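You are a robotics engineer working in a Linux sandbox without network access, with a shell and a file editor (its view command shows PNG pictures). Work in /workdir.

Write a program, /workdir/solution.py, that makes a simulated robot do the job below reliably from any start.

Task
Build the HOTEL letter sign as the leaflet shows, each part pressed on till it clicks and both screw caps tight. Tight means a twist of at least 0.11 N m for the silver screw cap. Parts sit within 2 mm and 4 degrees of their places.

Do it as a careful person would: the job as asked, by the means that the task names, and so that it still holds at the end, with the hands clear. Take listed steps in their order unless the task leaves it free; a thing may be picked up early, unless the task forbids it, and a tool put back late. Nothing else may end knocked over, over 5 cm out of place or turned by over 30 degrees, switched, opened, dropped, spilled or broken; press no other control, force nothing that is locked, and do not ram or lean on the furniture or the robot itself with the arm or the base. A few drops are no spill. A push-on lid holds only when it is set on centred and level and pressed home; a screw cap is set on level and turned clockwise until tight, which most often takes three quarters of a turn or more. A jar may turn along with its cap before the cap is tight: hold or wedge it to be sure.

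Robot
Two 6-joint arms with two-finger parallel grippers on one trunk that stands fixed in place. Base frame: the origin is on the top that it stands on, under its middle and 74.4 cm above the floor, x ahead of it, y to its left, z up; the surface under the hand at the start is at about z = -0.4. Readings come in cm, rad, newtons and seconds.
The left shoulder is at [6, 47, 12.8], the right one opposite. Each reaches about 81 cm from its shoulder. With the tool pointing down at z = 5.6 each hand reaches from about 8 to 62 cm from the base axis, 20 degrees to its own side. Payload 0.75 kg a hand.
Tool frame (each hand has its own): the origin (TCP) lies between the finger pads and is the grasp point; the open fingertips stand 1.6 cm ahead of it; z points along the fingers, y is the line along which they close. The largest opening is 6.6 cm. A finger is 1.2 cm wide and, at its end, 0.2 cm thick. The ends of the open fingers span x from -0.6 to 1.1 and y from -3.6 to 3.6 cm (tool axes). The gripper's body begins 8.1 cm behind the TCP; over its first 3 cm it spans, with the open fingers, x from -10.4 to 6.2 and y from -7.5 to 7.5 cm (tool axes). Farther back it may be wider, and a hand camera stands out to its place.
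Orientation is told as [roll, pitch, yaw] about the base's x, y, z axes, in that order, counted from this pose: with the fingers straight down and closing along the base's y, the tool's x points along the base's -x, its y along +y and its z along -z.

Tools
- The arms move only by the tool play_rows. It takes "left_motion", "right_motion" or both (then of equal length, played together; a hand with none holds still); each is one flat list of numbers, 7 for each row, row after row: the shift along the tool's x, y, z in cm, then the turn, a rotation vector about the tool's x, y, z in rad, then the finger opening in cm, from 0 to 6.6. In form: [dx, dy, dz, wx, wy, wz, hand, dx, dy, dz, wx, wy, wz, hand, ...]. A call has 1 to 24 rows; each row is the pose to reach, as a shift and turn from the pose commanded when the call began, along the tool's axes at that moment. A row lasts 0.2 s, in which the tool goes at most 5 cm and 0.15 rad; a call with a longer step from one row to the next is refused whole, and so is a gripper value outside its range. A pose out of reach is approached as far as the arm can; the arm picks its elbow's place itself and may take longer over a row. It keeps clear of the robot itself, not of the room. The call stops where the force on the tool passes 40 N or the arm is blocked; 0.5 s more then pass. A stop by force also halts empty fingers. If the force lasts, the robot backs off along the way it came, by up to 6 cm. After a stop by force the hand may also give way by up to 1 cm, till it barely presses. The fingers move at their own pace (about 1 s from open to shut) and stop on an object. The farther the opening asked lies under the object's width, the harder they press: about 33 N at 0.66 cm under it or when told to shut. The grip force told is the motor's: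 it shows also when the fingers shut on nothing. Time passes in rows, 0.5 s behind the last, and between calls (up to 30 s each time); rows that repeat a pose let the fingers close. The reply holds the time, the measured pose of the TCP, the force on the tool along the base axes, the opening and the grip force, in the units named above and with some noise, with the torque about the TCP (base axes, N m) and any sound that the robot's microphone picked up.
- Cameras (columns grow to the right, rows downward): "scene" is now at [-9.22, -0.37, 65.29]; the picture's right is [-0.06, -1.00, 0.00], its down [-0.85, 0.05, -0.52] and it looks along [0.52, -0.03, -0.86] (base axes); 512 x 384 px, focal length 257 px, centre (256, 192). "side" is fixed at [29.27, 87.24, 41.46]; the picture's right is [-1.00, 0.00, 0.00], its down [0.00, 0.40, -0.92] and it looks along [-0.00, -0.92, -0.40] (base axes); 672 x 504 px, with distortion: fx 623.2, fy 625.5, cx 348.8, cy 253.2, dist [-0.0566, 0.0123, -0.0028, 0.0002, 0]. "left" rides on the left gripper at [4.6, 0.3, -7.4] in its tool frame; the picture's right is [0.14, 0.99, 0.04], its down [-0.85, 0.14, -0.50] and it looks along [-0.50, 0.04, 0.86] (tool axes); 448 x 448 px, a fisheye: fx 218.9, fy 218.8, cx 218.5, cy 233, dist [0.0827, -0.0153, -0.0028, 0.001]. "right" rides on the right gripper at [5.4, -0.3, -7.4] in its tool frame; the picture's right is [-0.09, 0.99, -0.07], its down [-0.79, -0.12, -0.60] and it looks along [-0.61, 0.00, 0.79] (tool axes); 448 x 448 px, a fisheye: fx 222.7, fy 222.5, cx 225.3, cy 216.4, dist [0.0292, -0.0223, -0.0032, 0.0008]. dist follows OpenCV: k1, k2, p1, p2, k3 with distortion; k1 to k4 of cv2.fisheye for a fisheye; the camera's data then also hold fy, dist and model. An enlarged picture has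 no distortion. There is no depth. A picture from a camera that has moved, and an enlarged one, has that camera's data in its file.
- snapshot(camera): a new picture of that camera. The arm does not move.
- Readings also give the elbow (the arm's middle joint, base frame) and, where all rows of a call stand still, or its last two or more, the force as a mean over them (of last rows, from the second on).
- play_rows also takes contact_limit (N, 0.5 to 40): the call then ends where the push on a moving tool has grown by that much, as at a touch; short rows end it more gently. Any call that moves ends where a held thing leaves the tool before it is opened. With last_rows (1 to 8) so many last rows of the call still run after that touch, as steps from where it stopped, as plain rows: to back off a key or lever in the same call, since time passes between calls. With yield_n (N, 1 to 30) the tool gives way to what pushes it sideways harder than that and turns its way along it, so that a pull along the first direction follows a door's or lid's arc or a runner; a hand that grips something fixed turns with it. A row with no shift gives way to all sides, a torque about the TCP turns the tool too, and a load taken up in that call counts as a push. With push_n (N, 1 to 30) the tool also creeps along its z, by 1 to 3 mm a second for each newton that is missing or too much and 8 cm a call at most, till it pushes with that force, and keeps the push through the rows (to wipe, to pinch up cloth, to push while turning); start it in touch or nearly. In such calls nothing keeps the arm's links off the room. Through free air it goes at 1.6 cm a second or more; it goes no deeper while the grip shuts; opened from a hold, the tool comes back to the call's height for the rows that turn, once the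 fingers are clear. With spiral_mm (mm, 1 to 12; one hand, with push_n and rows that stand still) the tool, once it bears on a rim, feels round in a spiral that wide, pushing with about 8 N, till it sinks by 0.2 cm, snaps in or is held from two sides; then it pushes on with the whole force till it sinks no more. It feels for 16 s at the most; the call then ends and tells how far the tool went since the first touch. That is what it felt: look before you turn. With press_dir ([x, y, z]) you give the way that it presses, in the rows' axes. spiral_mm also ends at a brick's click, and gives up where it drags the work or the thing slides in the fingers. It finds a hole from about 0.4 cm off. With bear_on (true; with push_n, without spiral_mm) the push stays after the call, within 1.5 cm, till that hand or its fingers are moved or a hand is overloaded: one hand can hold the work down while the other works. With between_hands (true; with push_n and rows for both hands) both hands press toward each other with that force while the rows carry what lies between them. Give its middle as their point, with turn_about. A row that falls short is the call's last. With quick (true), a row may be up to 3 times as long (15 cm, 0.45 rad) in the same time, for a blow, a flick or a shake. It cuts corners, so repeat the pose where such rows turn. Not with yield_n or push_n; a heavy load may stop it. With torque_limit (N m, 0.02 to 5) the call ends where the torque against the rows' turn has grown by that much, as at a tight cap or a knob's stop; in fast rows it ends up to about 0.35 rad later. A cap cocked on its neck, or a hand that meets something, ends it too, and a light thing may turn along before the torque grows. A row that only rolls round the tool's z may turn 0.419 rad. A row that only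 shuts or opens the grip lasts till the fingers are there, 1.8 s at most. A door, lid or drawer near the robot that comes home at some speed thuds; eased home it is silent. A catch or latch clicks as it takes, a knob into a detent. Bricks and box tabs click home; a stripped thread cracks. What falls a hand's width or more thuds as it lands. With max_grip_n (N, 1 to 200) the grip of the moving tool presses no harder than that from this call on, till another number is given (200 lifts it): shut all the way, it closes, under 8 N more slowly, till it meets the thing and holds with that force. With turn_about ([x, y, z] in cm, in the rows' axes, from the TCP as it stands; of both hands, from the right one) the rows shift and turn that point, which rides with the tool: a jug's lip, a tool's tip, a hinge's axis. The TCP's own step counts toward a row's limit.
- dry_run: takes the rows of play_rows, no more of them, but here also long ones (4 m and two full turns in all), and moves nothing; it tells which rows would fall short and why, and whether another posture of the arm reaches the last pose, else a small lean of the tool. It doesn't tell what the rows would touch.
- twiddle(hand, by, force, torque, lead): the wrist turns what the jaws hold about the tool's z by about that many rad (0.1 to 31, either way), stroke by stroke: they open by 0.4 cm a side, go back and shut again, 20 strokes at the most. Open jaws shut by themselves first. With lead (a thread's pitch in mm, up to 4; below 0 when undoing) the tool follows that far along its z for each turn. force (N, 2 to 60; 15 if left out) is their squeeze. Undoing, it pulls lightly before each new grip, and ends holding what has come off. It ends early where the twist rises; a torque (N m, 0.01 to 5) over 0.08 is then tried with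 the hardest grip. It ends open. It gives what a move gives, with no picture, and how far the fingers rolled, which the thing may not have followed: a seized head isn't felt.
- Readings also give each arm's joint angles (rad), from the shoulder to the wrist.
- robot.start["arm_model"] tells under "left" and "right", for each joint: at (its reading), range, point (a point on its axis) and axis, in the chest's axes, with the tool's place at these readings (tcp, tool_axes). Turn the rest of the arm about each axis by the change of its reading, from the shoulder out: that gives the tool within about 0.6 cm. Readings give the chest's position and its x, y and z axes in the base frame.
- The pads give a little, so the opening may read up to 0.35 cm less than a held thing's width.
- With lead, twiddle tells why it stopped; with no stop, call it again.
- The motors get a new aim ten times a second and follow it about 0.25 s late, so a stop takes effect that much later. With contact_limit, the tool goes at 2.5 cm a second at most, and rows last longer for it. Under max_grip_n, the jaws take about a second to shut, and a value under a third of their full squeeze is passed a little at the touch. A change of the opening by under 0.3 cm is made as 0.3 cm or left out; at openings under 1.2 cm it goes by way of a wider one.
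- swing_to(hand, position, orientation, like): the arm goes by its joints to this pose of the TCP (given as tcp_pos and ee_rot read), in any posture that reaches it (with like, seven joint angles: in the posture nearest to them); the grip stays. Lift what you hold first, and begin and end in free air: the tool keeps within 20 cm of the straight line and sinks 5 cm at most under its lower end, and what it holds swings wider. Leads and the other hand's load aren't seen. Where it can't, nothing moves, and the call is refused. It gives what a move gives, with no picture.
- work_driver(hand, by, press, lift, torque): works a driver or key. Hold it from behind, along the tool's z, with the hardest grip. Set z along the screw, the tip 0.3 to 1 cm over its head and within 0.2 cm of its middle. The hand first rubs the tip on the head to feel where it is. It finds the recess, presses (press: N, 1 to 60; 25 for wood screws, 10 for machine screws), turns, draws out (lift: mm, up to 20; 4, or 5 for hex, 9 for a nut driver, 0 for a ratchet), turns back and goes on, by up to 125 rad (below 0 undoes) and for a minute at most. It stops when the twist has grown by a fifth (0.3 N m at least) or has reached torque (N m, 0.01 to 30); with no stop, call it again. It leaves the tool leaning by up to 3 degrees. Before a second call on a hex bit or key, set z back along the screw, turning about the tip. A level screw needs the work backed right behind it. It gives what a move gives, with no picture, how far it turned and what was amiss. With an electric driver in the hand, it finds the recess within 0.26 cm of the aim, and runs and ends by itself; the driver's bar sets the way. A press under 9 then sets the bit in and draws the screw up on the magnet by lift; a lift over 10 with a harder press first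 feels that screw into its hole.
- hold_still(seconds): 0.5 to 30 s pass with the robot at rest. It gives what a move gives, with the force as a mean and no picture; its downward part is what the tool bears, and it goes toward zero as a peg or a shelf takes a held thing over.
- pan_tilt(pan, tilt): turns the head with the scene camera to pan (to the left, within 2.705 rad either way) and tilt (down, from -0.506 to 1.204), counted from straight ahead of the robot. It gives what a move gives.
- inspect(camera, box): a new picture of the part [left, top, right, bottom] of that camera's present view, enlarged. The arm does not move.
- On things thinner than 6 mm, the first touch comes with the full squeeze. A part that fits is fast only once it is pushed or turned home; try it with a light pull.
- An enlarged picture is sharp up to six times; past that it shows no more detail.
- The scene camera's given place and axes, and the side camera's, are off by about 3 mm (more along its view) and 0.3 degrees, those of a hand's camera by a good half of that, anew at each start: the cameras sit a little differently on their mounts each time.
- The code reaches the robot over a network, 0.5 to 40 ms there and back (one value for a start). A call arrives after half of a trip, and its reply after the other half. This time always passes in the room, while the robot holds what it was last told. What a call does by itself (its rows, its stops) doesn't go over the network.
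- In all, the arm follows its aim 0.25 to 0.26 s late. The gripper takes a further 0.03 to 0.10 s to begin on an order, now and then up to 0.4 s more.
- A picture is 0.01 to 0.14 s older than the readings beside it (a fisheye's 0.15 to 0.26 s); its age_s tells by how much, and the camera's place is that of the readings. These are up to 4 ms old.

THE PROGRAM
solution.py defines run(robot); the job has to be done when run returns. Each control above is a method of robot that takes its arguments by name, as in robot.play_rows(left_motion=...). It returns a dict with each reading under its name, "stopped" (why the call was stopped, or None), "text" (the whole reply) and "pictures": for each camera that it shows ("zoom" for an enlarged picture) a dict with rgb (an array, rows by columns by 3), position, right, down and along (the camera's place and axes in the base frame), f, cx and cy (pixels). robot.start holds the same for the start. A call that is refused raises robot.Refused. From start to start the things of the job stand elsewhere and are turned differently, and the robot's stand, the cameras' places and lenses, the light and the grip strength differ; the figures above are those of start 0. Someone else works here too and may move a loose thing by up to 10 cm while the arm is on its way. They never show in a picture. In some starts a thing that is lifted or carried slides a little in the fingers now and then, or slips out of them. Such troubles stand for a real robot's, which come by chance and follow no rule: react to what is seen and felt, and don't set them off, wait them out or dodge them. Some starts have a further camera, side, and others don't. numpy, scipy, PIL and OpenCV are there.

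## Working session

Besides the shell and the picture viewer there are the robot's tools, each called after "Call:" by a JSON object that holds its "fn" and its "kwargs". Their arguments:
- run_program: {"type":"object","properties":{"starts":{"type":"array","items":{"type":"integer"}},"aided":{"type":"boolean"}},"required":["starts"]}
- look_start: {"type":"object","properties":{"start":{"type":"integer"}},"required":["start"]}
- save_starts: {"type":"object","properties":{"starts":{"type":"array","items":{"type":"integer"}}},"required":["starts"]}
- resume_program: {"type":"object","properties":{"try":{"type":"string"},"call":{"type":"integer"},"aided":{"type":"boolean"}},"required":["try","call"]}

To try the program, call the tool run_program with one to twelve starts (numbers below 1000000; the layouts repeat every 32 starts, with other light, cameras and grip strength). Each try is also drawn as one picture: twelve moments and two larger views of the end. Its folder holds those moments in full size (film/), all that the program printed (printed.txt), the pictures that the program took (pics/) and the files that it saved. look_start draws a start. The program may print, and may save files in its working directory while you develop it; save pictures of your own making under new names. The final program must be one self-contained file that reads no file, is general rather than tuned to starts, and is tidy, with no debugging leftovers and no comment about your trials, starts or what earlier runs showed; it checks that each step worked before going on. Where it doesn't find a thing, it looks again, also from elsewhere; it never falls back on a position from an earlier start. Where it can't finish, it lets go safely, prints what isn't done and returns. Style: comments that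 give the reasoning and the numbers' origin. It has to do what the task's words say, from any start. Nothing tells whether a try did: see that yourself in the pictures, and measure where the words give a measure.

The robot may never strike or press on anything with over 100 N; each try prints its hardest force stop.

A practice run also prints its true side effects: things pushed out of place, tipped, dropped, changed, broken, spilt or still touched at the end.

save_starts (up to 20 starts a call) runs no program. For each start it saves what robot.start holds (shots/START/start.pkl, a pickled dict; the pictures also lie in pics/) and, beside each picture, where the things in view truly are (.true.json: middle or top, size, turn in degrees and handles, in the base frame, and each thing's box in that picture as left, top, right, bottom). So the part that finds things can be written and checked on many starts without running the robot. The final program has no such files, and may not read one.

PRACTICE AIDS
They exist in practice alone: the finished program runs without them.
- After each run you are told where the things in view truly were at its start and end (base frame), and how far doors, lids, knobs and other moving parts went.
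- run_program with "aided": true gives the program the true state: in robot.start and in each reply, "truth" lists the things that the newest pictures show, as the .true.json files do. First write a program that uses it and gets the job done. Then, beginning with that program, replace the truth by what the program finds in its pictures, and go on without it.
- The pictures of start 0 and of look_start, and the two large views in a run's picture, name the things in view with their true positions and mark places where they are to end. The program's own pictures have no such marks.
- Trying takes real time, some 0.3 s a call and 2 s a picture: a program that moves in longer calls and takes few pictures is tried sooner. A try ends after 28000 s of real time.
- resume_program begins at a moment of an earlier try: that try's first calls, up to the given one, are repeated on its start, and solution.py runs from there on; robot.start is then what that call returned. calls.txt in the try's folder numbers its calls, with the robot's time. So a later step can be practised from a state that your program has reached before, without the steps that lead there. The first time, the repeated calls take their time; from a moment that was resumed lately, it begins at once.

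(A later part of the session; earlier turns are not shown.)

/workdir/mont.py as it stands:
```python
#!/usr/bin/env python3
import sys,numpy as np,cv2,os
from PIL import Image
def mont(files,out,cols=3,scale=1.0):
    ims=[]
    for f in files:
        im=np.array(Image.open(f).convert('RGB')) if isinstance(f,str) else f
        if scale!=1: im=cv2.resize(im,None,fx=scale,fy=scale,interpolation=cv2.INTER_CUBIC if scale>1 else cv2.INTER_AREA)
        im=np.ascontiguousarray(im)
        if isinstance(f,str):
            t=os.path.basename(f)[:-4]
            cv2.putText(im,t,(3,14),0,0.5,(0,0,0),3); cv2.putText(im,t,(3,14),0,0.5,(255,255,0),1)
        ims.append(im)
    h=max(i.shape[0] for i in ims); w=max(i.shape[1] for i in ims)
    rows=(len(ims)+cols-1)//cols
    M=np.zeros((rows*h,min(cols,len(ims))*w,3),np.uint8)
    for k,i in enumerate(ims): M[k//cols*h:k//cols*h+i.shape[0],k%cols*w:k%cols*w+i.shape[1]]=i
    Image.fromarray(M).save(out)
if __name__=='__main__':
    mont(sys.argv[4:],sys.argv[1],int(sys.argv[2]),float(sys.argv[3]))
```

View /workdir/v/a.png

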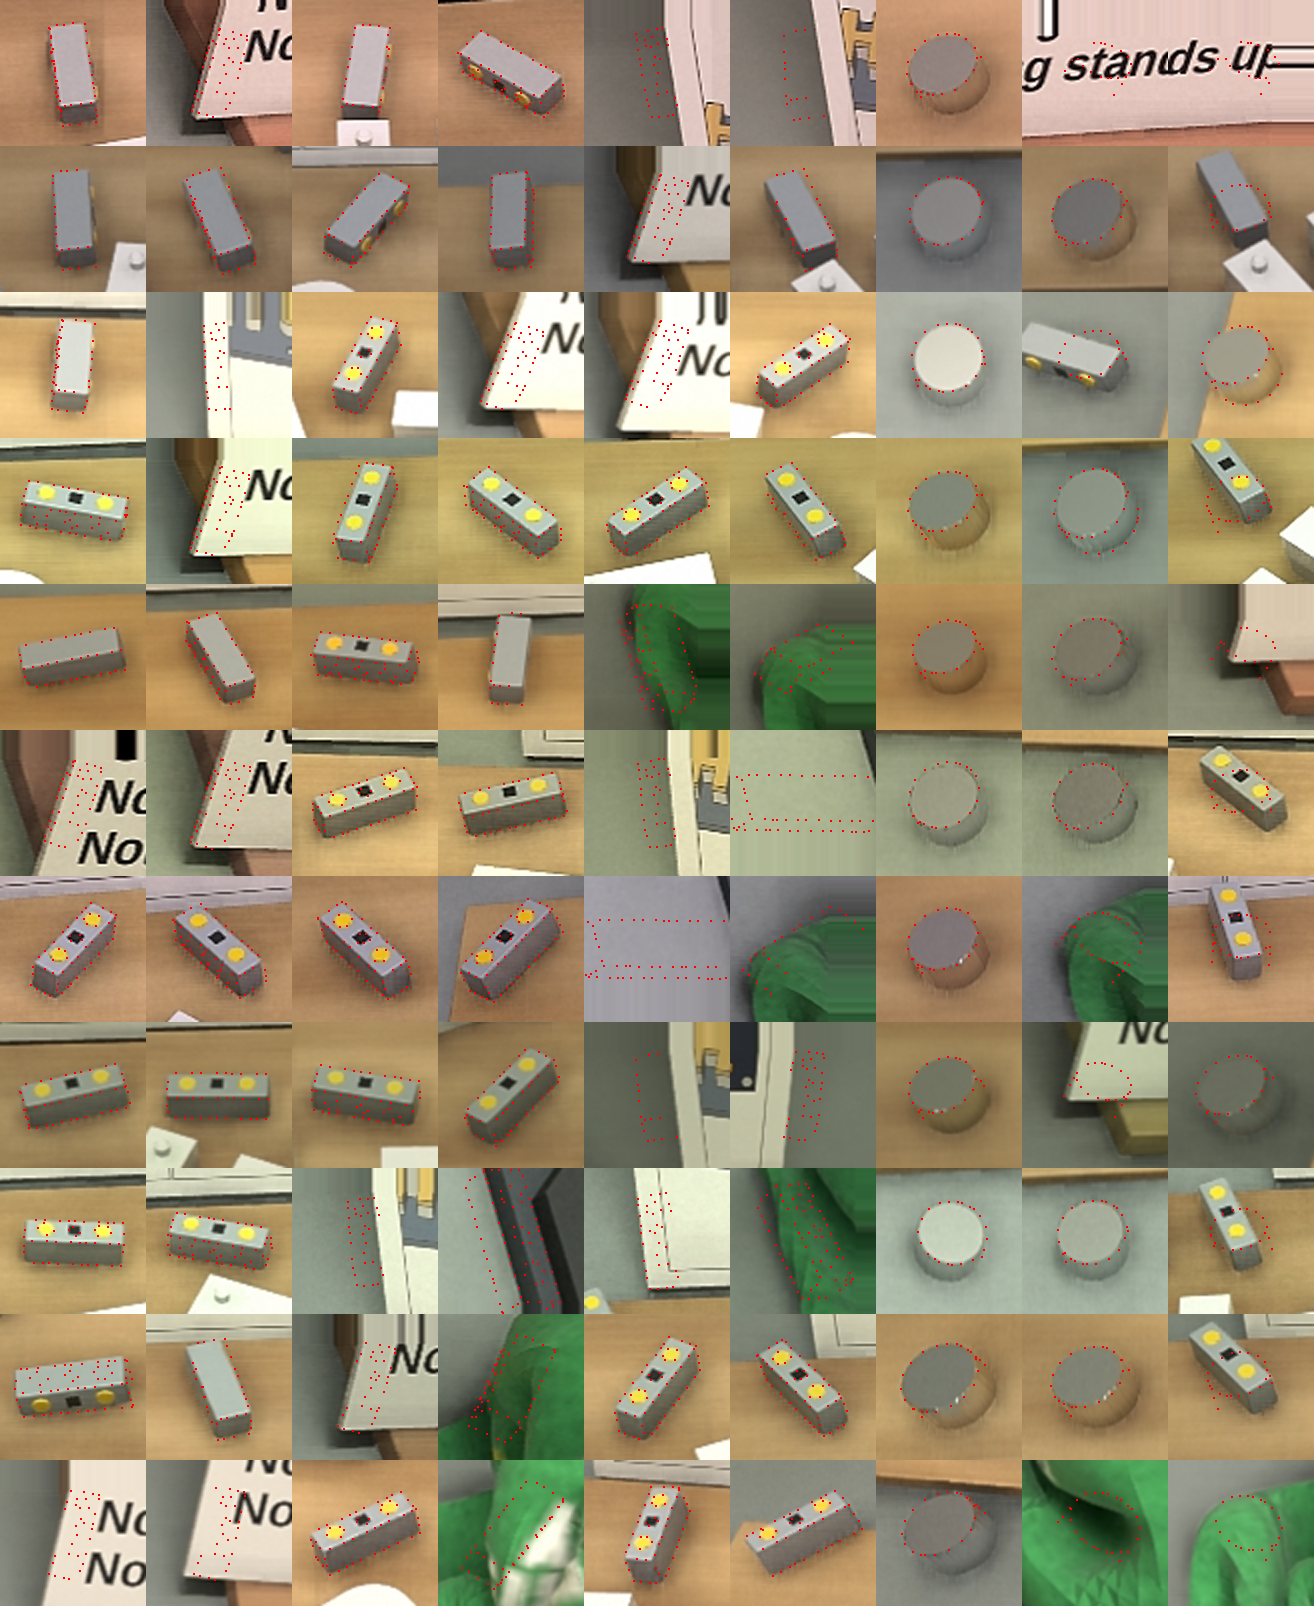

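```bash
cd /workdir && cat build.py && wc -l src/*.py x/*.py dev.py t13.py && cat src/a_geom.py src/b_shapes.py
```

```text
#!/usr/bin/env python3
"""build.py [letters] [extra.py]: concatenates src/*.py (and a dev extra) into solution.py"""
import sys,glob,os
a=sys.argv[1:]; letters=[x for x in a if not x.endswith('.py')]
fs=[f for f in sorted(glob.glob('/workdir/src/*.py')) if not letters or os.path.basename(f)[0] in letters[0]]+[x for x in a if x.endswith('.py')]
s=''.join(open(f).read() for f in fs); compile(s,'solution.py','exec'); open('/workdir/solution.py','w').write(s); print(len(s.splitlines()),'lines')
  141 src/a_geom.py
  267 src/b_shapes.py
  174 src/c_fit.py
  140 src/d_chain.py
  144 src/e_arm.py
  210 src/f_survey.py
   53 x/devworld.py
   16 x/dith.py
   56 x/place.py
   33 x/press.py
   11 x/slide.py
   32 x/track.py
   35 dev.py
   26 t13.py
 1338 total
import functools
import itertools

import cv2
import numpy as np

UP = np.array([0.0, 0.0, 1.0])


# --------------------------------------------------------------------------
# Poses (4 x 4 matrices; cm and rad throughout)
# --------------------------------------------------------------------------

def norm(v):
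    return np.linalg.norm(v, axis=-1)


def unit(v):
    v = np.asarray(v, float)
    return v / np.maximum(norm(v), 1e-9)[..., None]


def ramp(value, zero, one):
    return np.clip((value - zero) / (one - zero), 0, 1)


def pose(shift=(0, 0, 0), turn=(0, 0, 0)):
    """The pose with that origin and that rotation vector (or matrix)."""
    T = np.eye(4)
    turn = np.asarray(turn, float)
    T[:3, :3] = turn if turn.ndim == 2 else cv2.Rodrigues(turn)[0]
    T[:3, 3] = shift
    return T


def flat(x, y, z, yaw):
    return pose((x, y, z), (0, 0, yaw))


def inv(T):
    return pose(-T[:3, :3].T @ T[:3, 3], T[:3, :3].T)


def apply(T, points):
    return np.asarray(points, float) @ T[:3, :3].T + T[:3, 3]


def turn_of(R):
    return cv2.Rodrigues(np.ascontiguousarray(R[:3, :3]))[0].ravel()


def yaw_of(T):
    return np.arctan2(T[1, 0], T[0, 0])


def tilt_of(T):
    return np.arccos(np.clip(T[2, 2], -1, 1))


def gap(A, B):
    """Shift and turn (in the outer frame's axes) that lead from A to B."""
    return np.r_[B[:3, 3] - A[:3, 3], turn_of(B[:3, :3] @ A[:3, :3].T)]


def moved(T, step):
    """The inverse of gap: moved(A, gap(A, B)) is B."""
    return pose(T[:3, 3] + step[:3], pose(turn=step[3:])[:3, :3] @ T[:3, :3])


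def raised(T, height):
    return pose((0, 0, height)) @ T


def levelled(T):
    """T turned so that its axis nearest to the vertical is vertical."""
    k = np.argmax(abs(T[2, :3]))
    axis = np.cross(T[:3, k] * np.sign(T[2, k]), UP)
    return moved(T, np.r_[0, 0, 0, unit(axis) * np.arcsin(norm(axis))])


# --------------------------------------------------------------------------
# Pictures
# --------------------------------------------------------------------------

def edge_field(rgb, blur):
    """Edge directions as doubled-angle vectors, which cancel out in clutter."""
    smooth = cv2.GaussianBlur(rgb, (0, 0), 0.8)
    gx, gy = (cv2.Sobel(smooth, cv2.CV_32F, k, 1 - k, scale=0.125) for k in (1, 0))
    xx, yy, xy = (gx * gx).sum(2), (gy * gy).sum(2), (gx * gy).sum(2)
    floor = (0.05 * (smooth.mean(2) + 30)) ** 2
    field = np.dstack([yy - xx, -2 * xy]) / (xx + yy + floor)[..., None]
    return cv2.GaussianBlur(field, (0, 0), blur)


class View:
    """A picture with its lens and its camera's pose T."""

    def __init__(self, picture):
        self.rgb = np.asarray(picture["rgb"], np.float32)
        axes = np.array([picture[k] for k in ("right", "down", "along")], float).T
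        self.T = pose(picture["position"], turn_of(axes))
        self.f = np.array([picture["f"], picture.get("fy", picture["f"])])
        # The cameras count from a pixel's corner, OpenCV from its middle.
        self.centre = np.array([picture["cx"], picture["cy"]]) - 0.5
        self.fisheye = picture["dist"] if picture.get("model") == "fisheye" else None
        self.usable = np.ones(self.rgb.shape[:2], np.uint8)

    def _bent(self, angle):
        k, a = self.fisheye, angle * angle
        return angle * (1 + a * (k[0] + a * (k[1] + a * (k[2] + a * k[3]))))

    def project(self, points):
        c = (points - self.T[:3, 3]) @ self.T[:3, :3]
        if self.fisheye is None:
            return c[..., :2] / np.maximum(c[..., 2:], 0.01) * self.f + self.centre
        r = np.maximum(norm(c[..., :2]), 1e-9)
        angle = np.minimum(np.arctan2(r, c[..., 2]), 1.6)
        return c[..., :2] * (self._bent(angle) / r)[..., None] * self.f + self.centre

    def on_level(self, pixels, z):
        """Where the rays of a pinhole picture meet the height z."""
        p = (np.asarray(pixels, float) - self.centre) / self.f
        rays = np.concatenate([p, np.ones_like(p[..., :1])], -1) @ self.T[:3, :3].T
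        return self.T[:3, 3] + rays * ((z - self.T[2, 3]) / rays[..., 2])[..., None]

    def sample(self, pixels, image=None):
        """Colours (or the values of another image) at pixel positions."""
        image = self.rgb if image is None else image
        spots = np.asarray(pixels, np.float32).reshape(-1, 2)
        # cv2.remap takes no side longer than 32767.
        grid = np.resize(spots, (len(spots) // 512 + 1, 512, 2))
        values = cv2.remap(image, grid, None, cv2.INTER_LINEAR)
        values = values.reshape((-1,) + image.shape[2:])[:len(spots)]
        return values.reshape(np.shape(pixels)[:-1] + image.shape[2:])

    def shows(self, pixels):
        return self.sample(pixels, self.usable) > 0

    def field(self):
        return edge_field(self.rgb, 1.5) * self.usable[..., None]


# --------------------------------------------------------------------------
# Shapes. The sizes are those of a kit of medium size, measured by fitting
# these outlines to close-up pictures. A kit is larger or smaller as a whole,
# by a factor that the program finds for itself.
# --------------------------------------------------------------------------

SIZE = dict(
    plate_x=23.5, plate_y=6.5, plate_z=1.1,        # half length, half width, thickness
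    pitch=7.8, row_y=1.4, groove_y=-4.8,           # letter spacing; letter and bar lines
    play=0.03, slot_z=0.46, groove_z=0.46,         # the recesses' clearance and depths
    stud_x=21.75, stud_y=-4.6, stud_r=0.27, stud_z=0.86,
    letter_x=2.8, letter_y=4.0,                    # half width, half height
    stem=1.9, beam=1.7, e_beam=2.2,                # stroke widths; end of the E's middle beam
    o_outer=1.6, o_inner=0.35,                     # the O's corner radii
    block_z=2.2, face_z=1.0,
    peg_y=3.05, peg_r=0.3, peg_z=0.5,
    module_x=0.6, module_y=2.0, module_z=1.35,
    led_y=1.15, led_r=0.33, led_z=0.09, chip=0.23,
    bar_x=9.0, bar_y=0.6, bar_z=1.7, module_bevel=0.1, bar_bevel=0.18,
    cap_r=1.1, cap_z=1.5,
    mat_x=38.89, mat_front=-8.83, mat_back=27.02, mat_z=0.85,
    leaflet_x=21.0, leaflet_y=27.4, leaflet_lean=0.52,
)
LETTERS = "HOTEL"
OUTER, INNER, SMOOTH, PRINTED = range(4)           # kinds of edges


def hull(bottom, top):
    """The six planes of the solid between two rectangles (x0, x1, y0, y1, z)."""
    a, b = np.array(bottom, float), np.array(top, float)
    lean = (b[:4] - a[:4]) / (b[4] - a[4])
    normals = unit([(-1, 0, lean[0]), (1, 0, -lean[1]), (0, -1, lean[2]), (0, 1, -lean[3]),
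                    (0, 0, -1), (0, 0, 1)])
    through = [a[[0, 2, 4]], a[[1, 3, 4]]] * 2 + [a[[0, 2, 4]], b[[0, 2, 4]]]
    return np.c_[normals, -(normals * through).sum(1)]


def rectangle(x, y, hx, hy):
    return [(x - hx, y - hy), (x + hx, y - hy), (x + hx, y + hy), (x - hx, y + hy)]


def circle(x, y, r, n=16):
    return [(x + r * np.cos(a), y + r * np.sin(a)) for a in np.arange(n) * 2 * np.pi / n]


def rounded(hx, hy, r, n):
    return [(x + r * np.cos(a), y + r * np.sin(a))
            for k, (x, y) in enumerate(rectangle(0, 0, hx - r, hy - r))
            for a in (k + 2 + np.linspace(0, 1, n)) * np.pi / 2]


class Shape:
    """Points along a thing's edges (for pictures) and the solids that fill it."""

    def __init__(self, step, bevel=0.0):
        self.step, self.bevel = step, bevel
        self.rows, self.hulls, self.corners = [], [], []

    def edge(self, a, b, normals, spans, kind):
        """An edge between two faces, given by their normals and their extent from it."""
        a, b = np.array(a, float), np.array(b, float)
        n = max(1, round(norm(b - a) / self.step))
        for u in (np.arange(n) + 0.5) / n:
            self.rows.append(np.r_[a + u * (b - a), (b - a) / n, np.ravel(normals),
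                                   np.ravel(spans), kind])

    def wall(self, outline, z0, z1, foot=OUTER):
        """An upright wall; the material lies to the left of the outline."""
        p = np.c_[outline, np.zeros(len(outline))]
        along = np.roll(p, -1, 0) - p
        out = unit(np.cross(along, UP))
        height = UP * (z1 - z0)
        for i, a in enumerate(p + UP * z0):
            b = a + along[i]
            self.edge(a + height, b + height, (UP, out[i]), (-out[i], -height), OUTER)
            if foot == OUTER:
                self.edge(a, b, (-UP, out[i]), (-out[i], height), OUTER)
            elif foot == INNER:
                self.edge(a, b, (UP, out[i]), (out[i], height), INNER)
            normals = (out[i - 1], out[i])
            if np.cross(*normals)[2] > 0:
                if np.dot(*normals) > 0.5:
                    self.edge(a, a + height, normals, unit((-along[i - 1], along[i])), SMOOTH)
                else:
                    self.edge(a, a + height, normals, (-along[i - 1], along[i]), OUTER)

    def mark(self, outline, z):
        p = np.c_[outline, np.full(len(outline), z)]
        for a, b in zip(p, np.roll(p, -1, 0)):
            out = unit(np.cross(b - a, UP))
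            self.edge(a, b, (UP, UP), (-out, out), PRINTED)

    def box(self, x0, x1, y0, y1, z0, z1):
        self.hulls.append(hull((x0, x1, y0, y1, z0), (x0, x1, y0, y1, z1)))
        self.corners += itertools.product((x0, x1), (y0, y1), (z0, z1))
        return self

    def done(self, scale=1.0):
        rows = np.reshape(self.rows, (-1, 19))
        self.points, self.tangents = rows[:, :3] * scale, rows[:, 3:6] * scale
        self.normals = rows[:, 6:12].reshape(-1, 2, 3)
        self.spans = rows[:, 12:18].reshape(-1, 2, 3) * scale
        self.kinds = rows[:, 18]
        self.hulls = np.reshape(self.hulls, (-1, 6, 4)) * [1, 1, 1, scale]
        self.radius = norm(np.array(self.corners)).max() * scale
        self.half = abs(self.points).max(0, initial=0)
        # Points well inside: from any side, a picture shows the thing's colour there.
        tries = np.random.default_rng(0).uniform(-1, 1, (600, 3)) * self.half
        self.core = tries[self.distance(tries) < -0.3][:30]
        return self

    def distance(self, points):
        """A lower bound of the points' distance from the solid, negative inside."""
        return (self._along_normals(points) + self.hulls[..., 3]).max(-1).min(-1)

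    def _along_normals(self, vectors):
        return np.tensordot(vectors, self.hulls[..., :3], (-1, -1))

    def entry(self, starts, rays):
        """After which share of its length each ray enters the solid; 1 if it doesn't."""
        rate = self._along_normals(rays) + 1e-12
        crossing = -(self._along_normals(starts) + self.hulls[..., 3]) / rate
        enter = np.where(rate < 0, crossing, 0).max(-1)
        leave = np.where(rate > 0, crossing, 1).min(-1)
        return np.where(enter < leave, enter, 1).min(-1)


def letter_strokes(letter):
    """A letter's outlines, the rectangles that cover it, and its pegs' places."""
    x, y, stem, beam = (SIZE[k] for k in ("letter_x", "letter_y", "stem", "beam"))
    a, b, c, t, e = x - stem, y - beam, beam / 2, stem / 2, SIZE["e_beam"]
    px, py = x - t, SIZE["peg_y"]
    left, right, top, bottom = (-x, -a, -y, y), (a, x, -y, y), (-x, x, b, y), (-x, x, -y, -b)
    if letter == "H":
        return ([[(-x, -y), (-a, -y), (-a, -c), (a, -c), (a, -y), (x, -y), (x, y), (a, y),
                  (a, c), (-a, c), (-a, y), (-x, y)]],
                [left, right, (-x, x, -c, c)], [(-px, py), (px, -py)])
    if letter == "O":
        cut = SIZE["o_outer"] / 2
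        return ([rounded(x, y, SIZE["o_outer"], 7), rounded(a, b, SIZE["o_inner"], 3)[::-1]],
                [(-x, -a, cut - y, y - cut), (a, x, cut - y, y - cut),
                 (cut - x, x - cut, b, y), (cut - x, x - cut, -y, -b)], [(0, y - c), (0, c - y)])
    if letter == "T":
        return ([[(-t, -y), (t, -y), (t, b), (x, b), (x, y), (-x, y), (-x, b), (-t, b)]],
                [(-t, t, -y, y), top], [(0, py), (0, -py)])
    if letter == "E":
        return ([[(-x, -y), (x, -y), (x, -b), (-a, -b), (-a, -c), (e, -c), (e, c), (-a, c),
                  (-a, b), (x, b), (x, y), (-x, y)]],
                [left, top, bottom, (-x, e, -c, c)], [(-px, py), (-px, -py)])
    return ([[(-x, -y), (x, -y), (x, -b), (-a, -b), (-a, y), (-x, y)]],
            [left, bottom], [(-px, py), (px, c - y)])


def letter_shape(letter, kind):
    shape, z = Shape(0.2), SIZE[kind + "_z"] / 2
    outlines, strokes, pegs = letter_strokes(letter)
    for outline in outlines:
        shape.wall(outline, -z, z)
    for stroke in strokes:
        shape.box(*stroke, -z, z)
    r = SIZE["peg_r"]
    for x, y in pegs if kind == "block" else ():
        shape.box(x - r, x + r, y - r, y + r, z, z + SIZE["peg_z"])
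    return shape


def brick_shape(kind):
    x, y, z = SIZE[kind + "_x"], SIZE[kind + "_y"], SIZE[kind + "_z"] / 2
    shape = Shape(0.12 if kind == "module" else 0.2, SIZE[kind + "_bevel"])
    shape.wall(rectangle(0, 0, x, y), -z, z)
    shape.box(-x, x, -y, y, -z, z)
    if kind == "module":
        shape.mark(rectangle(0, 0, SIZE["chip"], SIZE["chip"]), z)
        for side in (-1, 1):
            shape.mark(circle(0, side * SIZE["led_y"], SIZE["led_r"]), z + SIZE["led_z"] / 2)
    return shape


def cap_shape():
    shape, r, z = Shape(0.12), SIZE["cap_r"], SIZE["cap_z"] / 2
    shape.wall(circle(0, 0, r, 48), -z, z)
    for a in np.radians((15, 35, 55, 75)):
        shape.box(-r * np.cos(a), r * np.cos(a), -r * np.sin(a), r * np.sin(a), -z, z)
    return shape


def slot_x(i):
    """A module sits under its letter's left stem, or under the T's only one."""
    stem = 0 if LETTERS[i] == "T" else SIZE["stem"] / 2 - SIZE["letter_x"]
    return (i - 2) * SIZE["pitch"] + stem


def plate_shape():
    """The plate: origin in the middle of its top, x as one reads, y up the letters."""
    s, shape = SIZE, Shape(0.2)
    x, y, z = s["plate_x"], s["plate_y"], s["plate_z"]
    shape.wall(rectangle(0, 0, x, y), -z, 0)
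    slots = [rectangle(slot_x(i), s["row_y"], s["module_x"] + s["play"], s["module_y"] + s["play"])
             for i in range(5)]
    groove = [rectangle(0, s["groove_y"], s["bar_x"] + s["play"], s["bar_y"] + s["play"])]
    y0 = -y
    for recesses, depth in ((groove, s["groove_z"]), (slots, s["slot_z"])):
        x0, low, high = -x, recesses[0][0][1], recesses[0][2][1]
        shape.box(-x, x, y0, low, -z, 0)
        for recess in recesses:
            shape.wall(recess[::-1], -depth, 0, foot=INNER)
            shape.box(x0, recess[0][0], low, high, -z, 0)
            x0 = recess[1][0]
        shape.box(x0, x, low, high, -z, 0)
        y0 = high
    shape.box(-x, x, y0, y, -z, 0)
    for side in (-1, 1):
        x, y, r = side * s["stud_x"], s["stud_y"], s["stud_r"]
        shape.wall(circle(x, y, r, 12), 0, s["stud_z"])
        shape.box(x - r * 0.7, x + r * 0.7, y - r * 0.7, y + r * 0.7, 0, s["stud_z"])
    return shape


def mat_shape():
    """The wooden mat with the plate's four corner stops, in the plate's frame."""
    s, shape = SIZE, Shape(0.3)
    x, front, back, top = s["mat_x"], s["mat_front"], s["mat_back"], -s["plate_z"]
    shape.wall([(-x, front), (x, front), (x, back), (-x, back)], top - s["mat_z"], top)
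    shape.box(-x, x, front, back, top - s["mat_z"], top)
    for x, y in rectangle(0, 0, s["plate_x"] - 0.6, s["plate_y"] - 0.6):
        shape.box(x - 1.7, x + 1.7, y - 1.7, y + 1.7, top, -0.3)
    return shape


def kit_shapes(scale):
    shapes = {("plate", ""): plate_shape(), ("mat", ""): mat_shape(), ("cap", ""): cap_shape(),
              ("module", ""): brick_shape("module"), ("bar", ""): brick_shape("bar")}
    for kind, letter in itertools.product(("block", "face"), LETTERS):
        shapes[kind, letter] = letter_shape(letter, kind)
    return {key: shape.done(scale) for key, shape in shapes.items()}


class Body:
    """A shape at a pose."""

    def __init__(self, shape, T, kind="", letter=""):
        self.shape, self.T, self.kind, self.letter = shape, T, kind, letter

    def at(self, T):
        return Body(self.shape, T, self.kind, self.letter)

    def points(self):
        return apply(self.T, self.shape.points)

    def distance(self, points):
        return self.shape.distance(apply(inv(self.T), points))

    def entry(self, starts, rays):
        return self.shape.entry(apply(inv(self.T), starts), rays @ self.T[:3, :3])

    def near(self, point, reach):
        return self.distance(point) < reach


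def ground(bodies, points):
    """The height of the highest thing, up to 10 cm, straight above or below each point."""
    starts = np.c_[points[:, :2], np.full(len(points), 10.0)]
    reach = norm(points - points.mean(0)).max() + 8
    return 10 - 20 * np.min([body.entry(starts, -20 * UP) for body in bodies
                             if body.near(points.mean(0), reach)] + [np.ones(len(points))], 0)
```

```bash
cd /workdir && cat src/c_fit.py src/d_chain.py
```

```text
# --------------------------------------------------------------------------
# Fitting shapes to the edges in pictures
# --------------------------------------------------------------------------

def hidden(eye, points, bodies):
    """Which points have one of the bodies between them and the eye."""
    out = np.zeros(len(points), bool)
    # The rays end 0.5 mm early, so that a face doesn't hide its own edge.
    ways = unit(points - eye)
    rays = points - eye - 0.05 * ways
    for body in bodies:
        near = np.flatnonzero(norm(np.cross(ways, body.T[:3, 3] - eye)) < body.shape.radius)
        if len(near):
            out[near] |= body.entry(eye, rays[near]) < 1
    return out


def visible_edges(view, bodies, others=(), spacing=3.0):
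    """Points and tangents of the bodies' edges that the view can show."""
    eye, points, tangents = view.T[:3, 3], [], []
    for body in bodies:
        shape, R = body.shape, body.T[:3, :3]
        p, t, normals = body.points(), shape.tangents @ R.T, shape.normals @ R.T
        sight = unit(eye - p)
        front = np.einsum("nfi,ni->nf", normals, sight) > 0
        outline, crease = front[:, 0] != front[:, 1], front.all(1)
        keep = np.select([shape.kinds == OUTER, shape.kinds == SMOOTH],
                         [outline | crease, outline], crease)
        pixels = view.project(p)
        along = view.project(p + t) - pixels
        # Thin the points to the spacing (golden-ratio steps spread them evenly).
        keep &= np.arange(len(p)) * 0.618034 % 1 < norm(along) / spacing
        keep &= view.shows(pixels)
        # The two edges of a face that looks 1 to 3 px wide blur into one
        # between them, so neither is used.
        across = (view.project(p[:, None] + 0.1 * shape.spans @ R.T) - pixels[:, None]) * 10
        width = abs(np.einsum("nfi,ni->nf", across, unit(along)[:, ::-1] * [1, -1]))
        keep &= ~(front & (width > 1) & (width < 3)).any(1) | (shape.kinds >= SMOOTH)
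        keep[keep] = ~hidden(eye, p[keep], list(bodies) + list(others))
        if shape.bevel:
            corner = normals.sum(1) * (shape.kinds == OUTER)[:, None]
            side = unit(np.cross(t, sight))
            side *= np.sign((side * corner).sum(1))[:, None]
            p = p + shape.bevel * (np.where(outline[:, None], side, unit(corner)) - corner)
        points.append(p[keep])
        tangents.append(unit(t[keep]))
    return np.vstack(points), np.vstack(tangents)


def in_picture(view, points, tangents):
    pixels = view.project(points)
    return pixels, unit(view.project(points + 0.01 * tangents) - pixels)


def edge_rates(view, T, points, tangents):
    """As in_picture, and how fast each edge moves sideways as T shifts and turns."""
    pixels, along = in_picture(view, points, tangents)
    shifts = (view.project(points[:, None] + 0.01 * np.eye(3)) - pixels[:, None]) * 100
    rate = np.einsum("nki,ni->nk", shifts, along[:, ::-1] * [1, -1])
    return pixels, along, np.c_[rate, np.cross(points - T[:3, 3], rate)]


def nearest_edges(view, pixels, along, reach):
    """For each point, the offset (px) to the likeliest edge across it, and its strength."""
    across = along[:, ::-1] * [1, -1]
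    offsets = np.arange(-reach - 2, reach + 2.1, 0.5)
    spots = (pixels[:, None, None] + offsets[:, None, None] * across[:, None, None]
             + np.array([-1.5, 0, 1.5])[:, None] * along[:, None, None])
    profile = view.sample(spots).mean(2)
    slope = norm(profile[:, 4:] + profile[:, 3:-1] - profile[:, 1:-3] - profile[:, :-4]) / 3
    before, here, after = slope[:, :-2], slope[:, 1:-1], slope[:, 2:]
    place = offsets[3:-3] + 0.25 * (before - after) / np.minimum(before + after - 2 * here, -1e-6)
    # Edges count by their contrast, so that shade doesn't weaken them.
    contrast = here / (profile.mean((1, 2))[:, None] + 30)
    strength = contrast ** 2 / (contrast ** 2 + 0.06 ** 2) * (here >= before) * (here > after)
    best = (strength * contrast ** 0.3 * np.exp(-(place / reach) ** 2)).argmax(1)
    rows = np.arange(len(best))
    return np.clip(place[rows, best], -reach - 1, reach + 1), strength[rows, best]


class Fit:
    """A pose, its standard errors, and the share and number of edge points that agree."""

    def __init__(self, T, information, score, count):
        self.T, self.score, self.count = T, score, count
        self.information = information
        self.error = np.sqrt(np.diag(np.linalg.inv(information + 1e-6 * np.eye(6))))


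def refine(sights, T, prior, stiffness, reaches=(5, 4, 3, 2, 2, 2)):
    """Moves the pose T until its edges lie on those in the pictures.

    sights: (view, points, tangents), the edges given in T's own frame.
    stiffness: the inverse covariance of gap(prior, T).
    """
    for reach in reaches:
        information, pull, agreement = np.zeros((6, 6)), np.zeros(6), [np.zeros(0)]
        for view, points, tangents in sights:
            if not len(points):
                continue
            pixels, along, rate = edge_rates(view, T, apply(T, points), tangents @ T[:3, :3].T)
            offset, strength = nearest_edges(view, pixels, along, reach)
            strength = strength * view.shows(pixels)
            # A point is taken as good to 1 px: neighbours share most of their error.
            weight = strength / (1 + (offset / (0.55 * reach)) ** 2) ** 2
            information += rate.T @ (rate * weight[:, None])
            pull += rate.T @ (weight * offset)
            agreement.append(np.minimum(1, 1.5 * strength) * np.exp(-(offset / 1.3) ** 4))
        step = np.linalg.solve(information + stiffness, pull + stiffness @ gap(T, prior))
        T = moved(T, step)
    agreement = np.concatenate(agreement)
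    return Fit(T, information, agreement.sum() / max(len(agreement), 1), agreement.sum())


def doubled(along):
    x, y = along[..., 0], along[..., 1]
    return np.stack([x * x - y * y, 2 * x * y], -1)


def spread(shift, turn, axes=np.eye(3)):
    """A pose's covariance from standard deviations (one number, or one for each axis)."""
    root = np.kron(np.eye(2), axes[:3, :3]) * np.r_[np.broadcast_to(shift, 3), np.broadcast_to(turn, 3)]
    return root @ root.T


def match(view, T, points, tangents, covariance, tries=4):
    """Like refine, but first combs through all poses that the covariance allows."""
    prior, starts = T, [T]
    some = np.linspace(0, len(points) - 1, min(len(points), 120)).astype(int)
    arms, t = points[some] @ T[:3, :3].T, tangents[some] @ T[:3, :3].T
    if len(some) >= 6:
        # Find the six independent ways to be off, and how many pixels each makes.
        root = np.linalg.cholesky(covariance)
        rate = edge_rates(view, T, arms + T[:3, 3], t)[2] @ root
        _, pixels, ways = np.linalg.svd(rate / np.sqrt(len(some)), full_matrices=False)
        # Cover 2.5 standard deviations either way at about 2 px.
        count = int(min(np.prod(np.maximum(1, 2.5 * pixels)), 12000))
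        if count > 3:
            draws = np.random.default_rng(0).uniform(-2.5, 2.5, (2 * count, 6)) * (pixels > 0.4)
            steps = draws @ ways @ root.T
            scores = np.concatenate([agreements(view, T[:3, 3], arms, t, chunk)
                                     for chunk in np.array_split(steps, count // 500 + 1)])
            for _ in range(tries):
                best = scores.argmax()
                if scores[best] > 0:
                    starts.append(moved(T, steps[best]))
                scores[norm((draws - draws[best]) * pixels) < 2.5] = -1
    stiffness = np.linalg.inv(covariance)
    fits = [refine([(view, points, tangents)], start, prior, stiffness) for start in starts]
    return max(fits, key=lambda f: f.count - gap(prior, f.T) @ stiffness @ gap(prior, f.T) / 2)


def agreements(view, origin, arms, tangents, steps):
    """How well edges lie along the picture's after each of many small steps."""
    turns = steps[:, None, 3:]
    swing = np.cross(turns, arms)
    points = origin + steps[:, None, :3] + arms + swing + np.cross(turns, swing) / 2
    pixels, along = in_picture(view, points, tangents + np.cross(turns, tangents))
    return (view.sample(pixels, view.field) * doubled(along)).sum(2).mean(1)


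def own_edges(view, body, others):
    """A body's visible edges in its own frame."""
    points, tangents = visible_edges(view, [body], others)
    return apply(inv(body.T), points), tangents @ body.T[:3, :3]


def fit_body(view, body, others, covariance):
    """Fits a body's pose; a second pass takes the edges that show from where it then is."""
    T = match(view, body.T, *own_edges(view, body, others), covariance).T
    return refine([(view, *own_edges(view, body.at(T), others))], T, body.T,
                  np.linalg.inv(covariance), (3, 2, 2))


# --------------------------------------------------------------------------
# The arms
# --------------------------------------------------------------------------

DOWN = np.diag([-1.0, 1.0, -1.0])                  # the tool's axes at roll = pitch = yaw = 0


def spun(axis, angle):
    c, s = np.cos(angle), np.sin(angle)
    if axis == "x":
        return np.array([[1, 0, 0], [0, c, -s], [0, s, c]])
    if axis == "y":
        return np.array([[c, 0, s], [0, 1, 0], [-s, 0, c]])
    return np.array([[c, -s, 0], [s, c, 0], [0, 0, 1]])


class Chain:
    """One arm's kinematics: waist, shoulder, elbow, forearm roll, wrist bend, wrist roll.

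    With all angles at zero the arm points straight up, and the joints turn
    about z, y, y, z, y, z. Lengths and ranges come from the robot's model.
    """

    def __init__(self, model, chest):
        points = np.array(model["point"]) + chest
        tool = pose(np.array(model["tcp"]) + chest, turn_of(np.array(model["tool_axes"]).T))
        self.shoulder = points[1]
        self.links = norm(np.diff([points[1], points[3], points[5], tool[:3, 3]], axis=0))
        real = [0, 1, 3, 4, 5, 6]                  # the model's third joint is a dummy
        q = self.angles(tool)
        signs = np.sign((self.frames(q)[1] * np.array(model["axis"])[real]).sum(1))
        room = np.array(model["range"])[real] - np.array(model["at"])[real, None]
        self.limits = np.sort(q[:, None] + signs[:, None] * room)

    def frames(self, q):
        """The tool's pose, and each joint's axis and place."""
        R, p, axes, places = np.eye(3), self.shoulder, [], []
        lengths = (0, self.links[0], self.links[1], 0, self.links[2], 0)
        for axis, angle, length in zip("zyyzyz", q, lengths):
            R = R @ spun(axis, angle)
            axes.append(R[:, "xyz".index(axis)])
            places.append(p)
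            p = p + length * R[:, 2]
        return pose(p, R), np.array(axes), np.array(places)

    def tool(self, q):
        return self.frames(q)[0]

    def jacobian(self, q, point=None):
        T, axes, places = self.frames(q)
        return np.c_[np.cross(axes, (T[:3, 3] if point is None else point) - places), axes].T

    def leverage(self, q):
        """The lever (cm) that the hand's weight, some 12 cm behind the TCP, has on each joint."""
        T, axes, places = self.frames(q)
        arms = T[:3, 3] - 12 * T[:3, 2] - places
        return axes[:, 1] * arms[:, 0] - axes[:, 0] * arms[:, 1]

    def angles(self, T):
        upper, fore, hand = self.links
        w = T[:3, 3] - hand * T[:3, 2] - self.shoulder
        waist = np.arctan2(w[1], w[0])
        elbow = np.arccos(np.clip((w @ w - upper ** 2 - fore ** 2) / (2 * upper * fore), -1, 1))
        shoulder = (np.arctan2(np.hypot(w[0], w[1]), w[2])
                    - np.arctan2(fore * np.sin(elbow), upper + fore * np.cos(elbow)))
        R = (spun("z", waist) @ spun("y", shoulder + elbow)).T @ T[:3, :3]
        return np.array([waist, shoulder, elbow, np.arctan2(R[1, 2], R[0, 2]),
                         np.arccos(np.clip(R[2, 2], -1, 1)), np.arctan2(R[2, 1], -R[2, 0])])


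def read_pose(reply, hand):
    roll, pitch, yaw = reply[hand + "_ee_rot"]
    return pose(reply[hand + "_tcp_pos"],
                spun("z", yaw) @ spun("y", pitch) @ spun("x", roll) @ DOWN)


def roll_pitch_yaw(T):
    R = T[:3, :3] @ DOWN
    return [np.arctan2(R[2, 1], R[2, 2]), -np.arcsin(R[2, 0]), np.arctan2(R[1, 0], R[0, 0])]


class Calibration:
    """Learns from the hand camera where the tool truly is (a Kalman filter).

    The readings are off by several degrees, but in an orderly way: each joint
    has an offset and bends with its load. The rest of the state ties the base
    to the scene camera's picture of the bench, which is shifted, tilted and
    (as the kit's size is only estimated) scaled about that camera.
    """

    PARTS = dict(offset=[0.035] * 6, bend=[0.02] * 6, shift=[0.6] * 3, tilt=[0.003] * 3,
                 scale=[0.012], tool=[0.1] * 3 + [0.004] * 3, local=[0.08] * 3 + [0.004] * 3)

    def __init__(self, chain, mount, eye):
        self.chain, self.mount, self.eye = chain, mount, eye
        self.deviations = np.concatenate(list(self.PARTS.values()))
        self.state, self.covariance = 0 * self.deviations, np.diag(self.deviations ** 2)
        self.last_q = np.zeros(6)

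    def poses(self, q, state=None):
        """The true poses of the tool and of its camera."""
        offset, bend, shift, tilt, scale, tool, local = np.split(
            self.state if state is None else state, (6, 12, 15, 18, 19, 25))
        T = self.chain.tool(q + offset + bend * self.chain.leverage(q) / 40)
        p = T[:3, 3]
        shift = shift + np.cross(tilt, p - self.chain.shoulder) + scale * (p - self.eye)
        T = moved(T, np.r_[shift, tilt] + local) @ pose(tool[:3], tool[3:])
        return T, T @ pose(self.mount[:3, 3] * (1 + scale), self.mount[:3, :3])

    def angles(self, T):
        """The readings at which the tool is truly at T."""
        read = T
        for _ in range(5):
            q = self.chain.angles(read)
            read = self.chain.tool(q) @ inv(self.poses(q)[0]) @ T
        return self.chain.angles(read)

    def _rates(self, q):
        camera = self.poses(q)[1]
        return np.array([gap(camera, self.poses(q, self.state + step)[1]) / 1e-3
                         for step in 1e-3 * np.eye(len(self.state))]).T

    def expect(self, q):
        """The camera's pose and its covariance. What was learnt locally fades with distance."""
        keep = np.ones(len(self.state))
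        keep[-6:] = 0.9 * np.exp(-norm(q - self.last_q) / 0.5)
        self.state, self.last_q = self.state * keep, q
        self.covariance = (self.covariance * np.outer(keep, keep)
                           + np.diag((1 - keep ** 2) * self.deviations ** 2))
        H = self._rates(q)
        return self.poses(q)[1], H @ self.covariance @ H.T

    def learn(self, q, camera, information):
        H, P = self._rates(q), self.covariance
        S = H @ P @ H.T
        for _ in range(3):
            self.state = self.state + P @ H.T @ np.linalg.solve(S, gap(self.poses(q)[1], camera))
        self.covariance = P - P @ H.T @ np.linalg.solve(np.eye(6) + information @ S, information) @ H @ P
```

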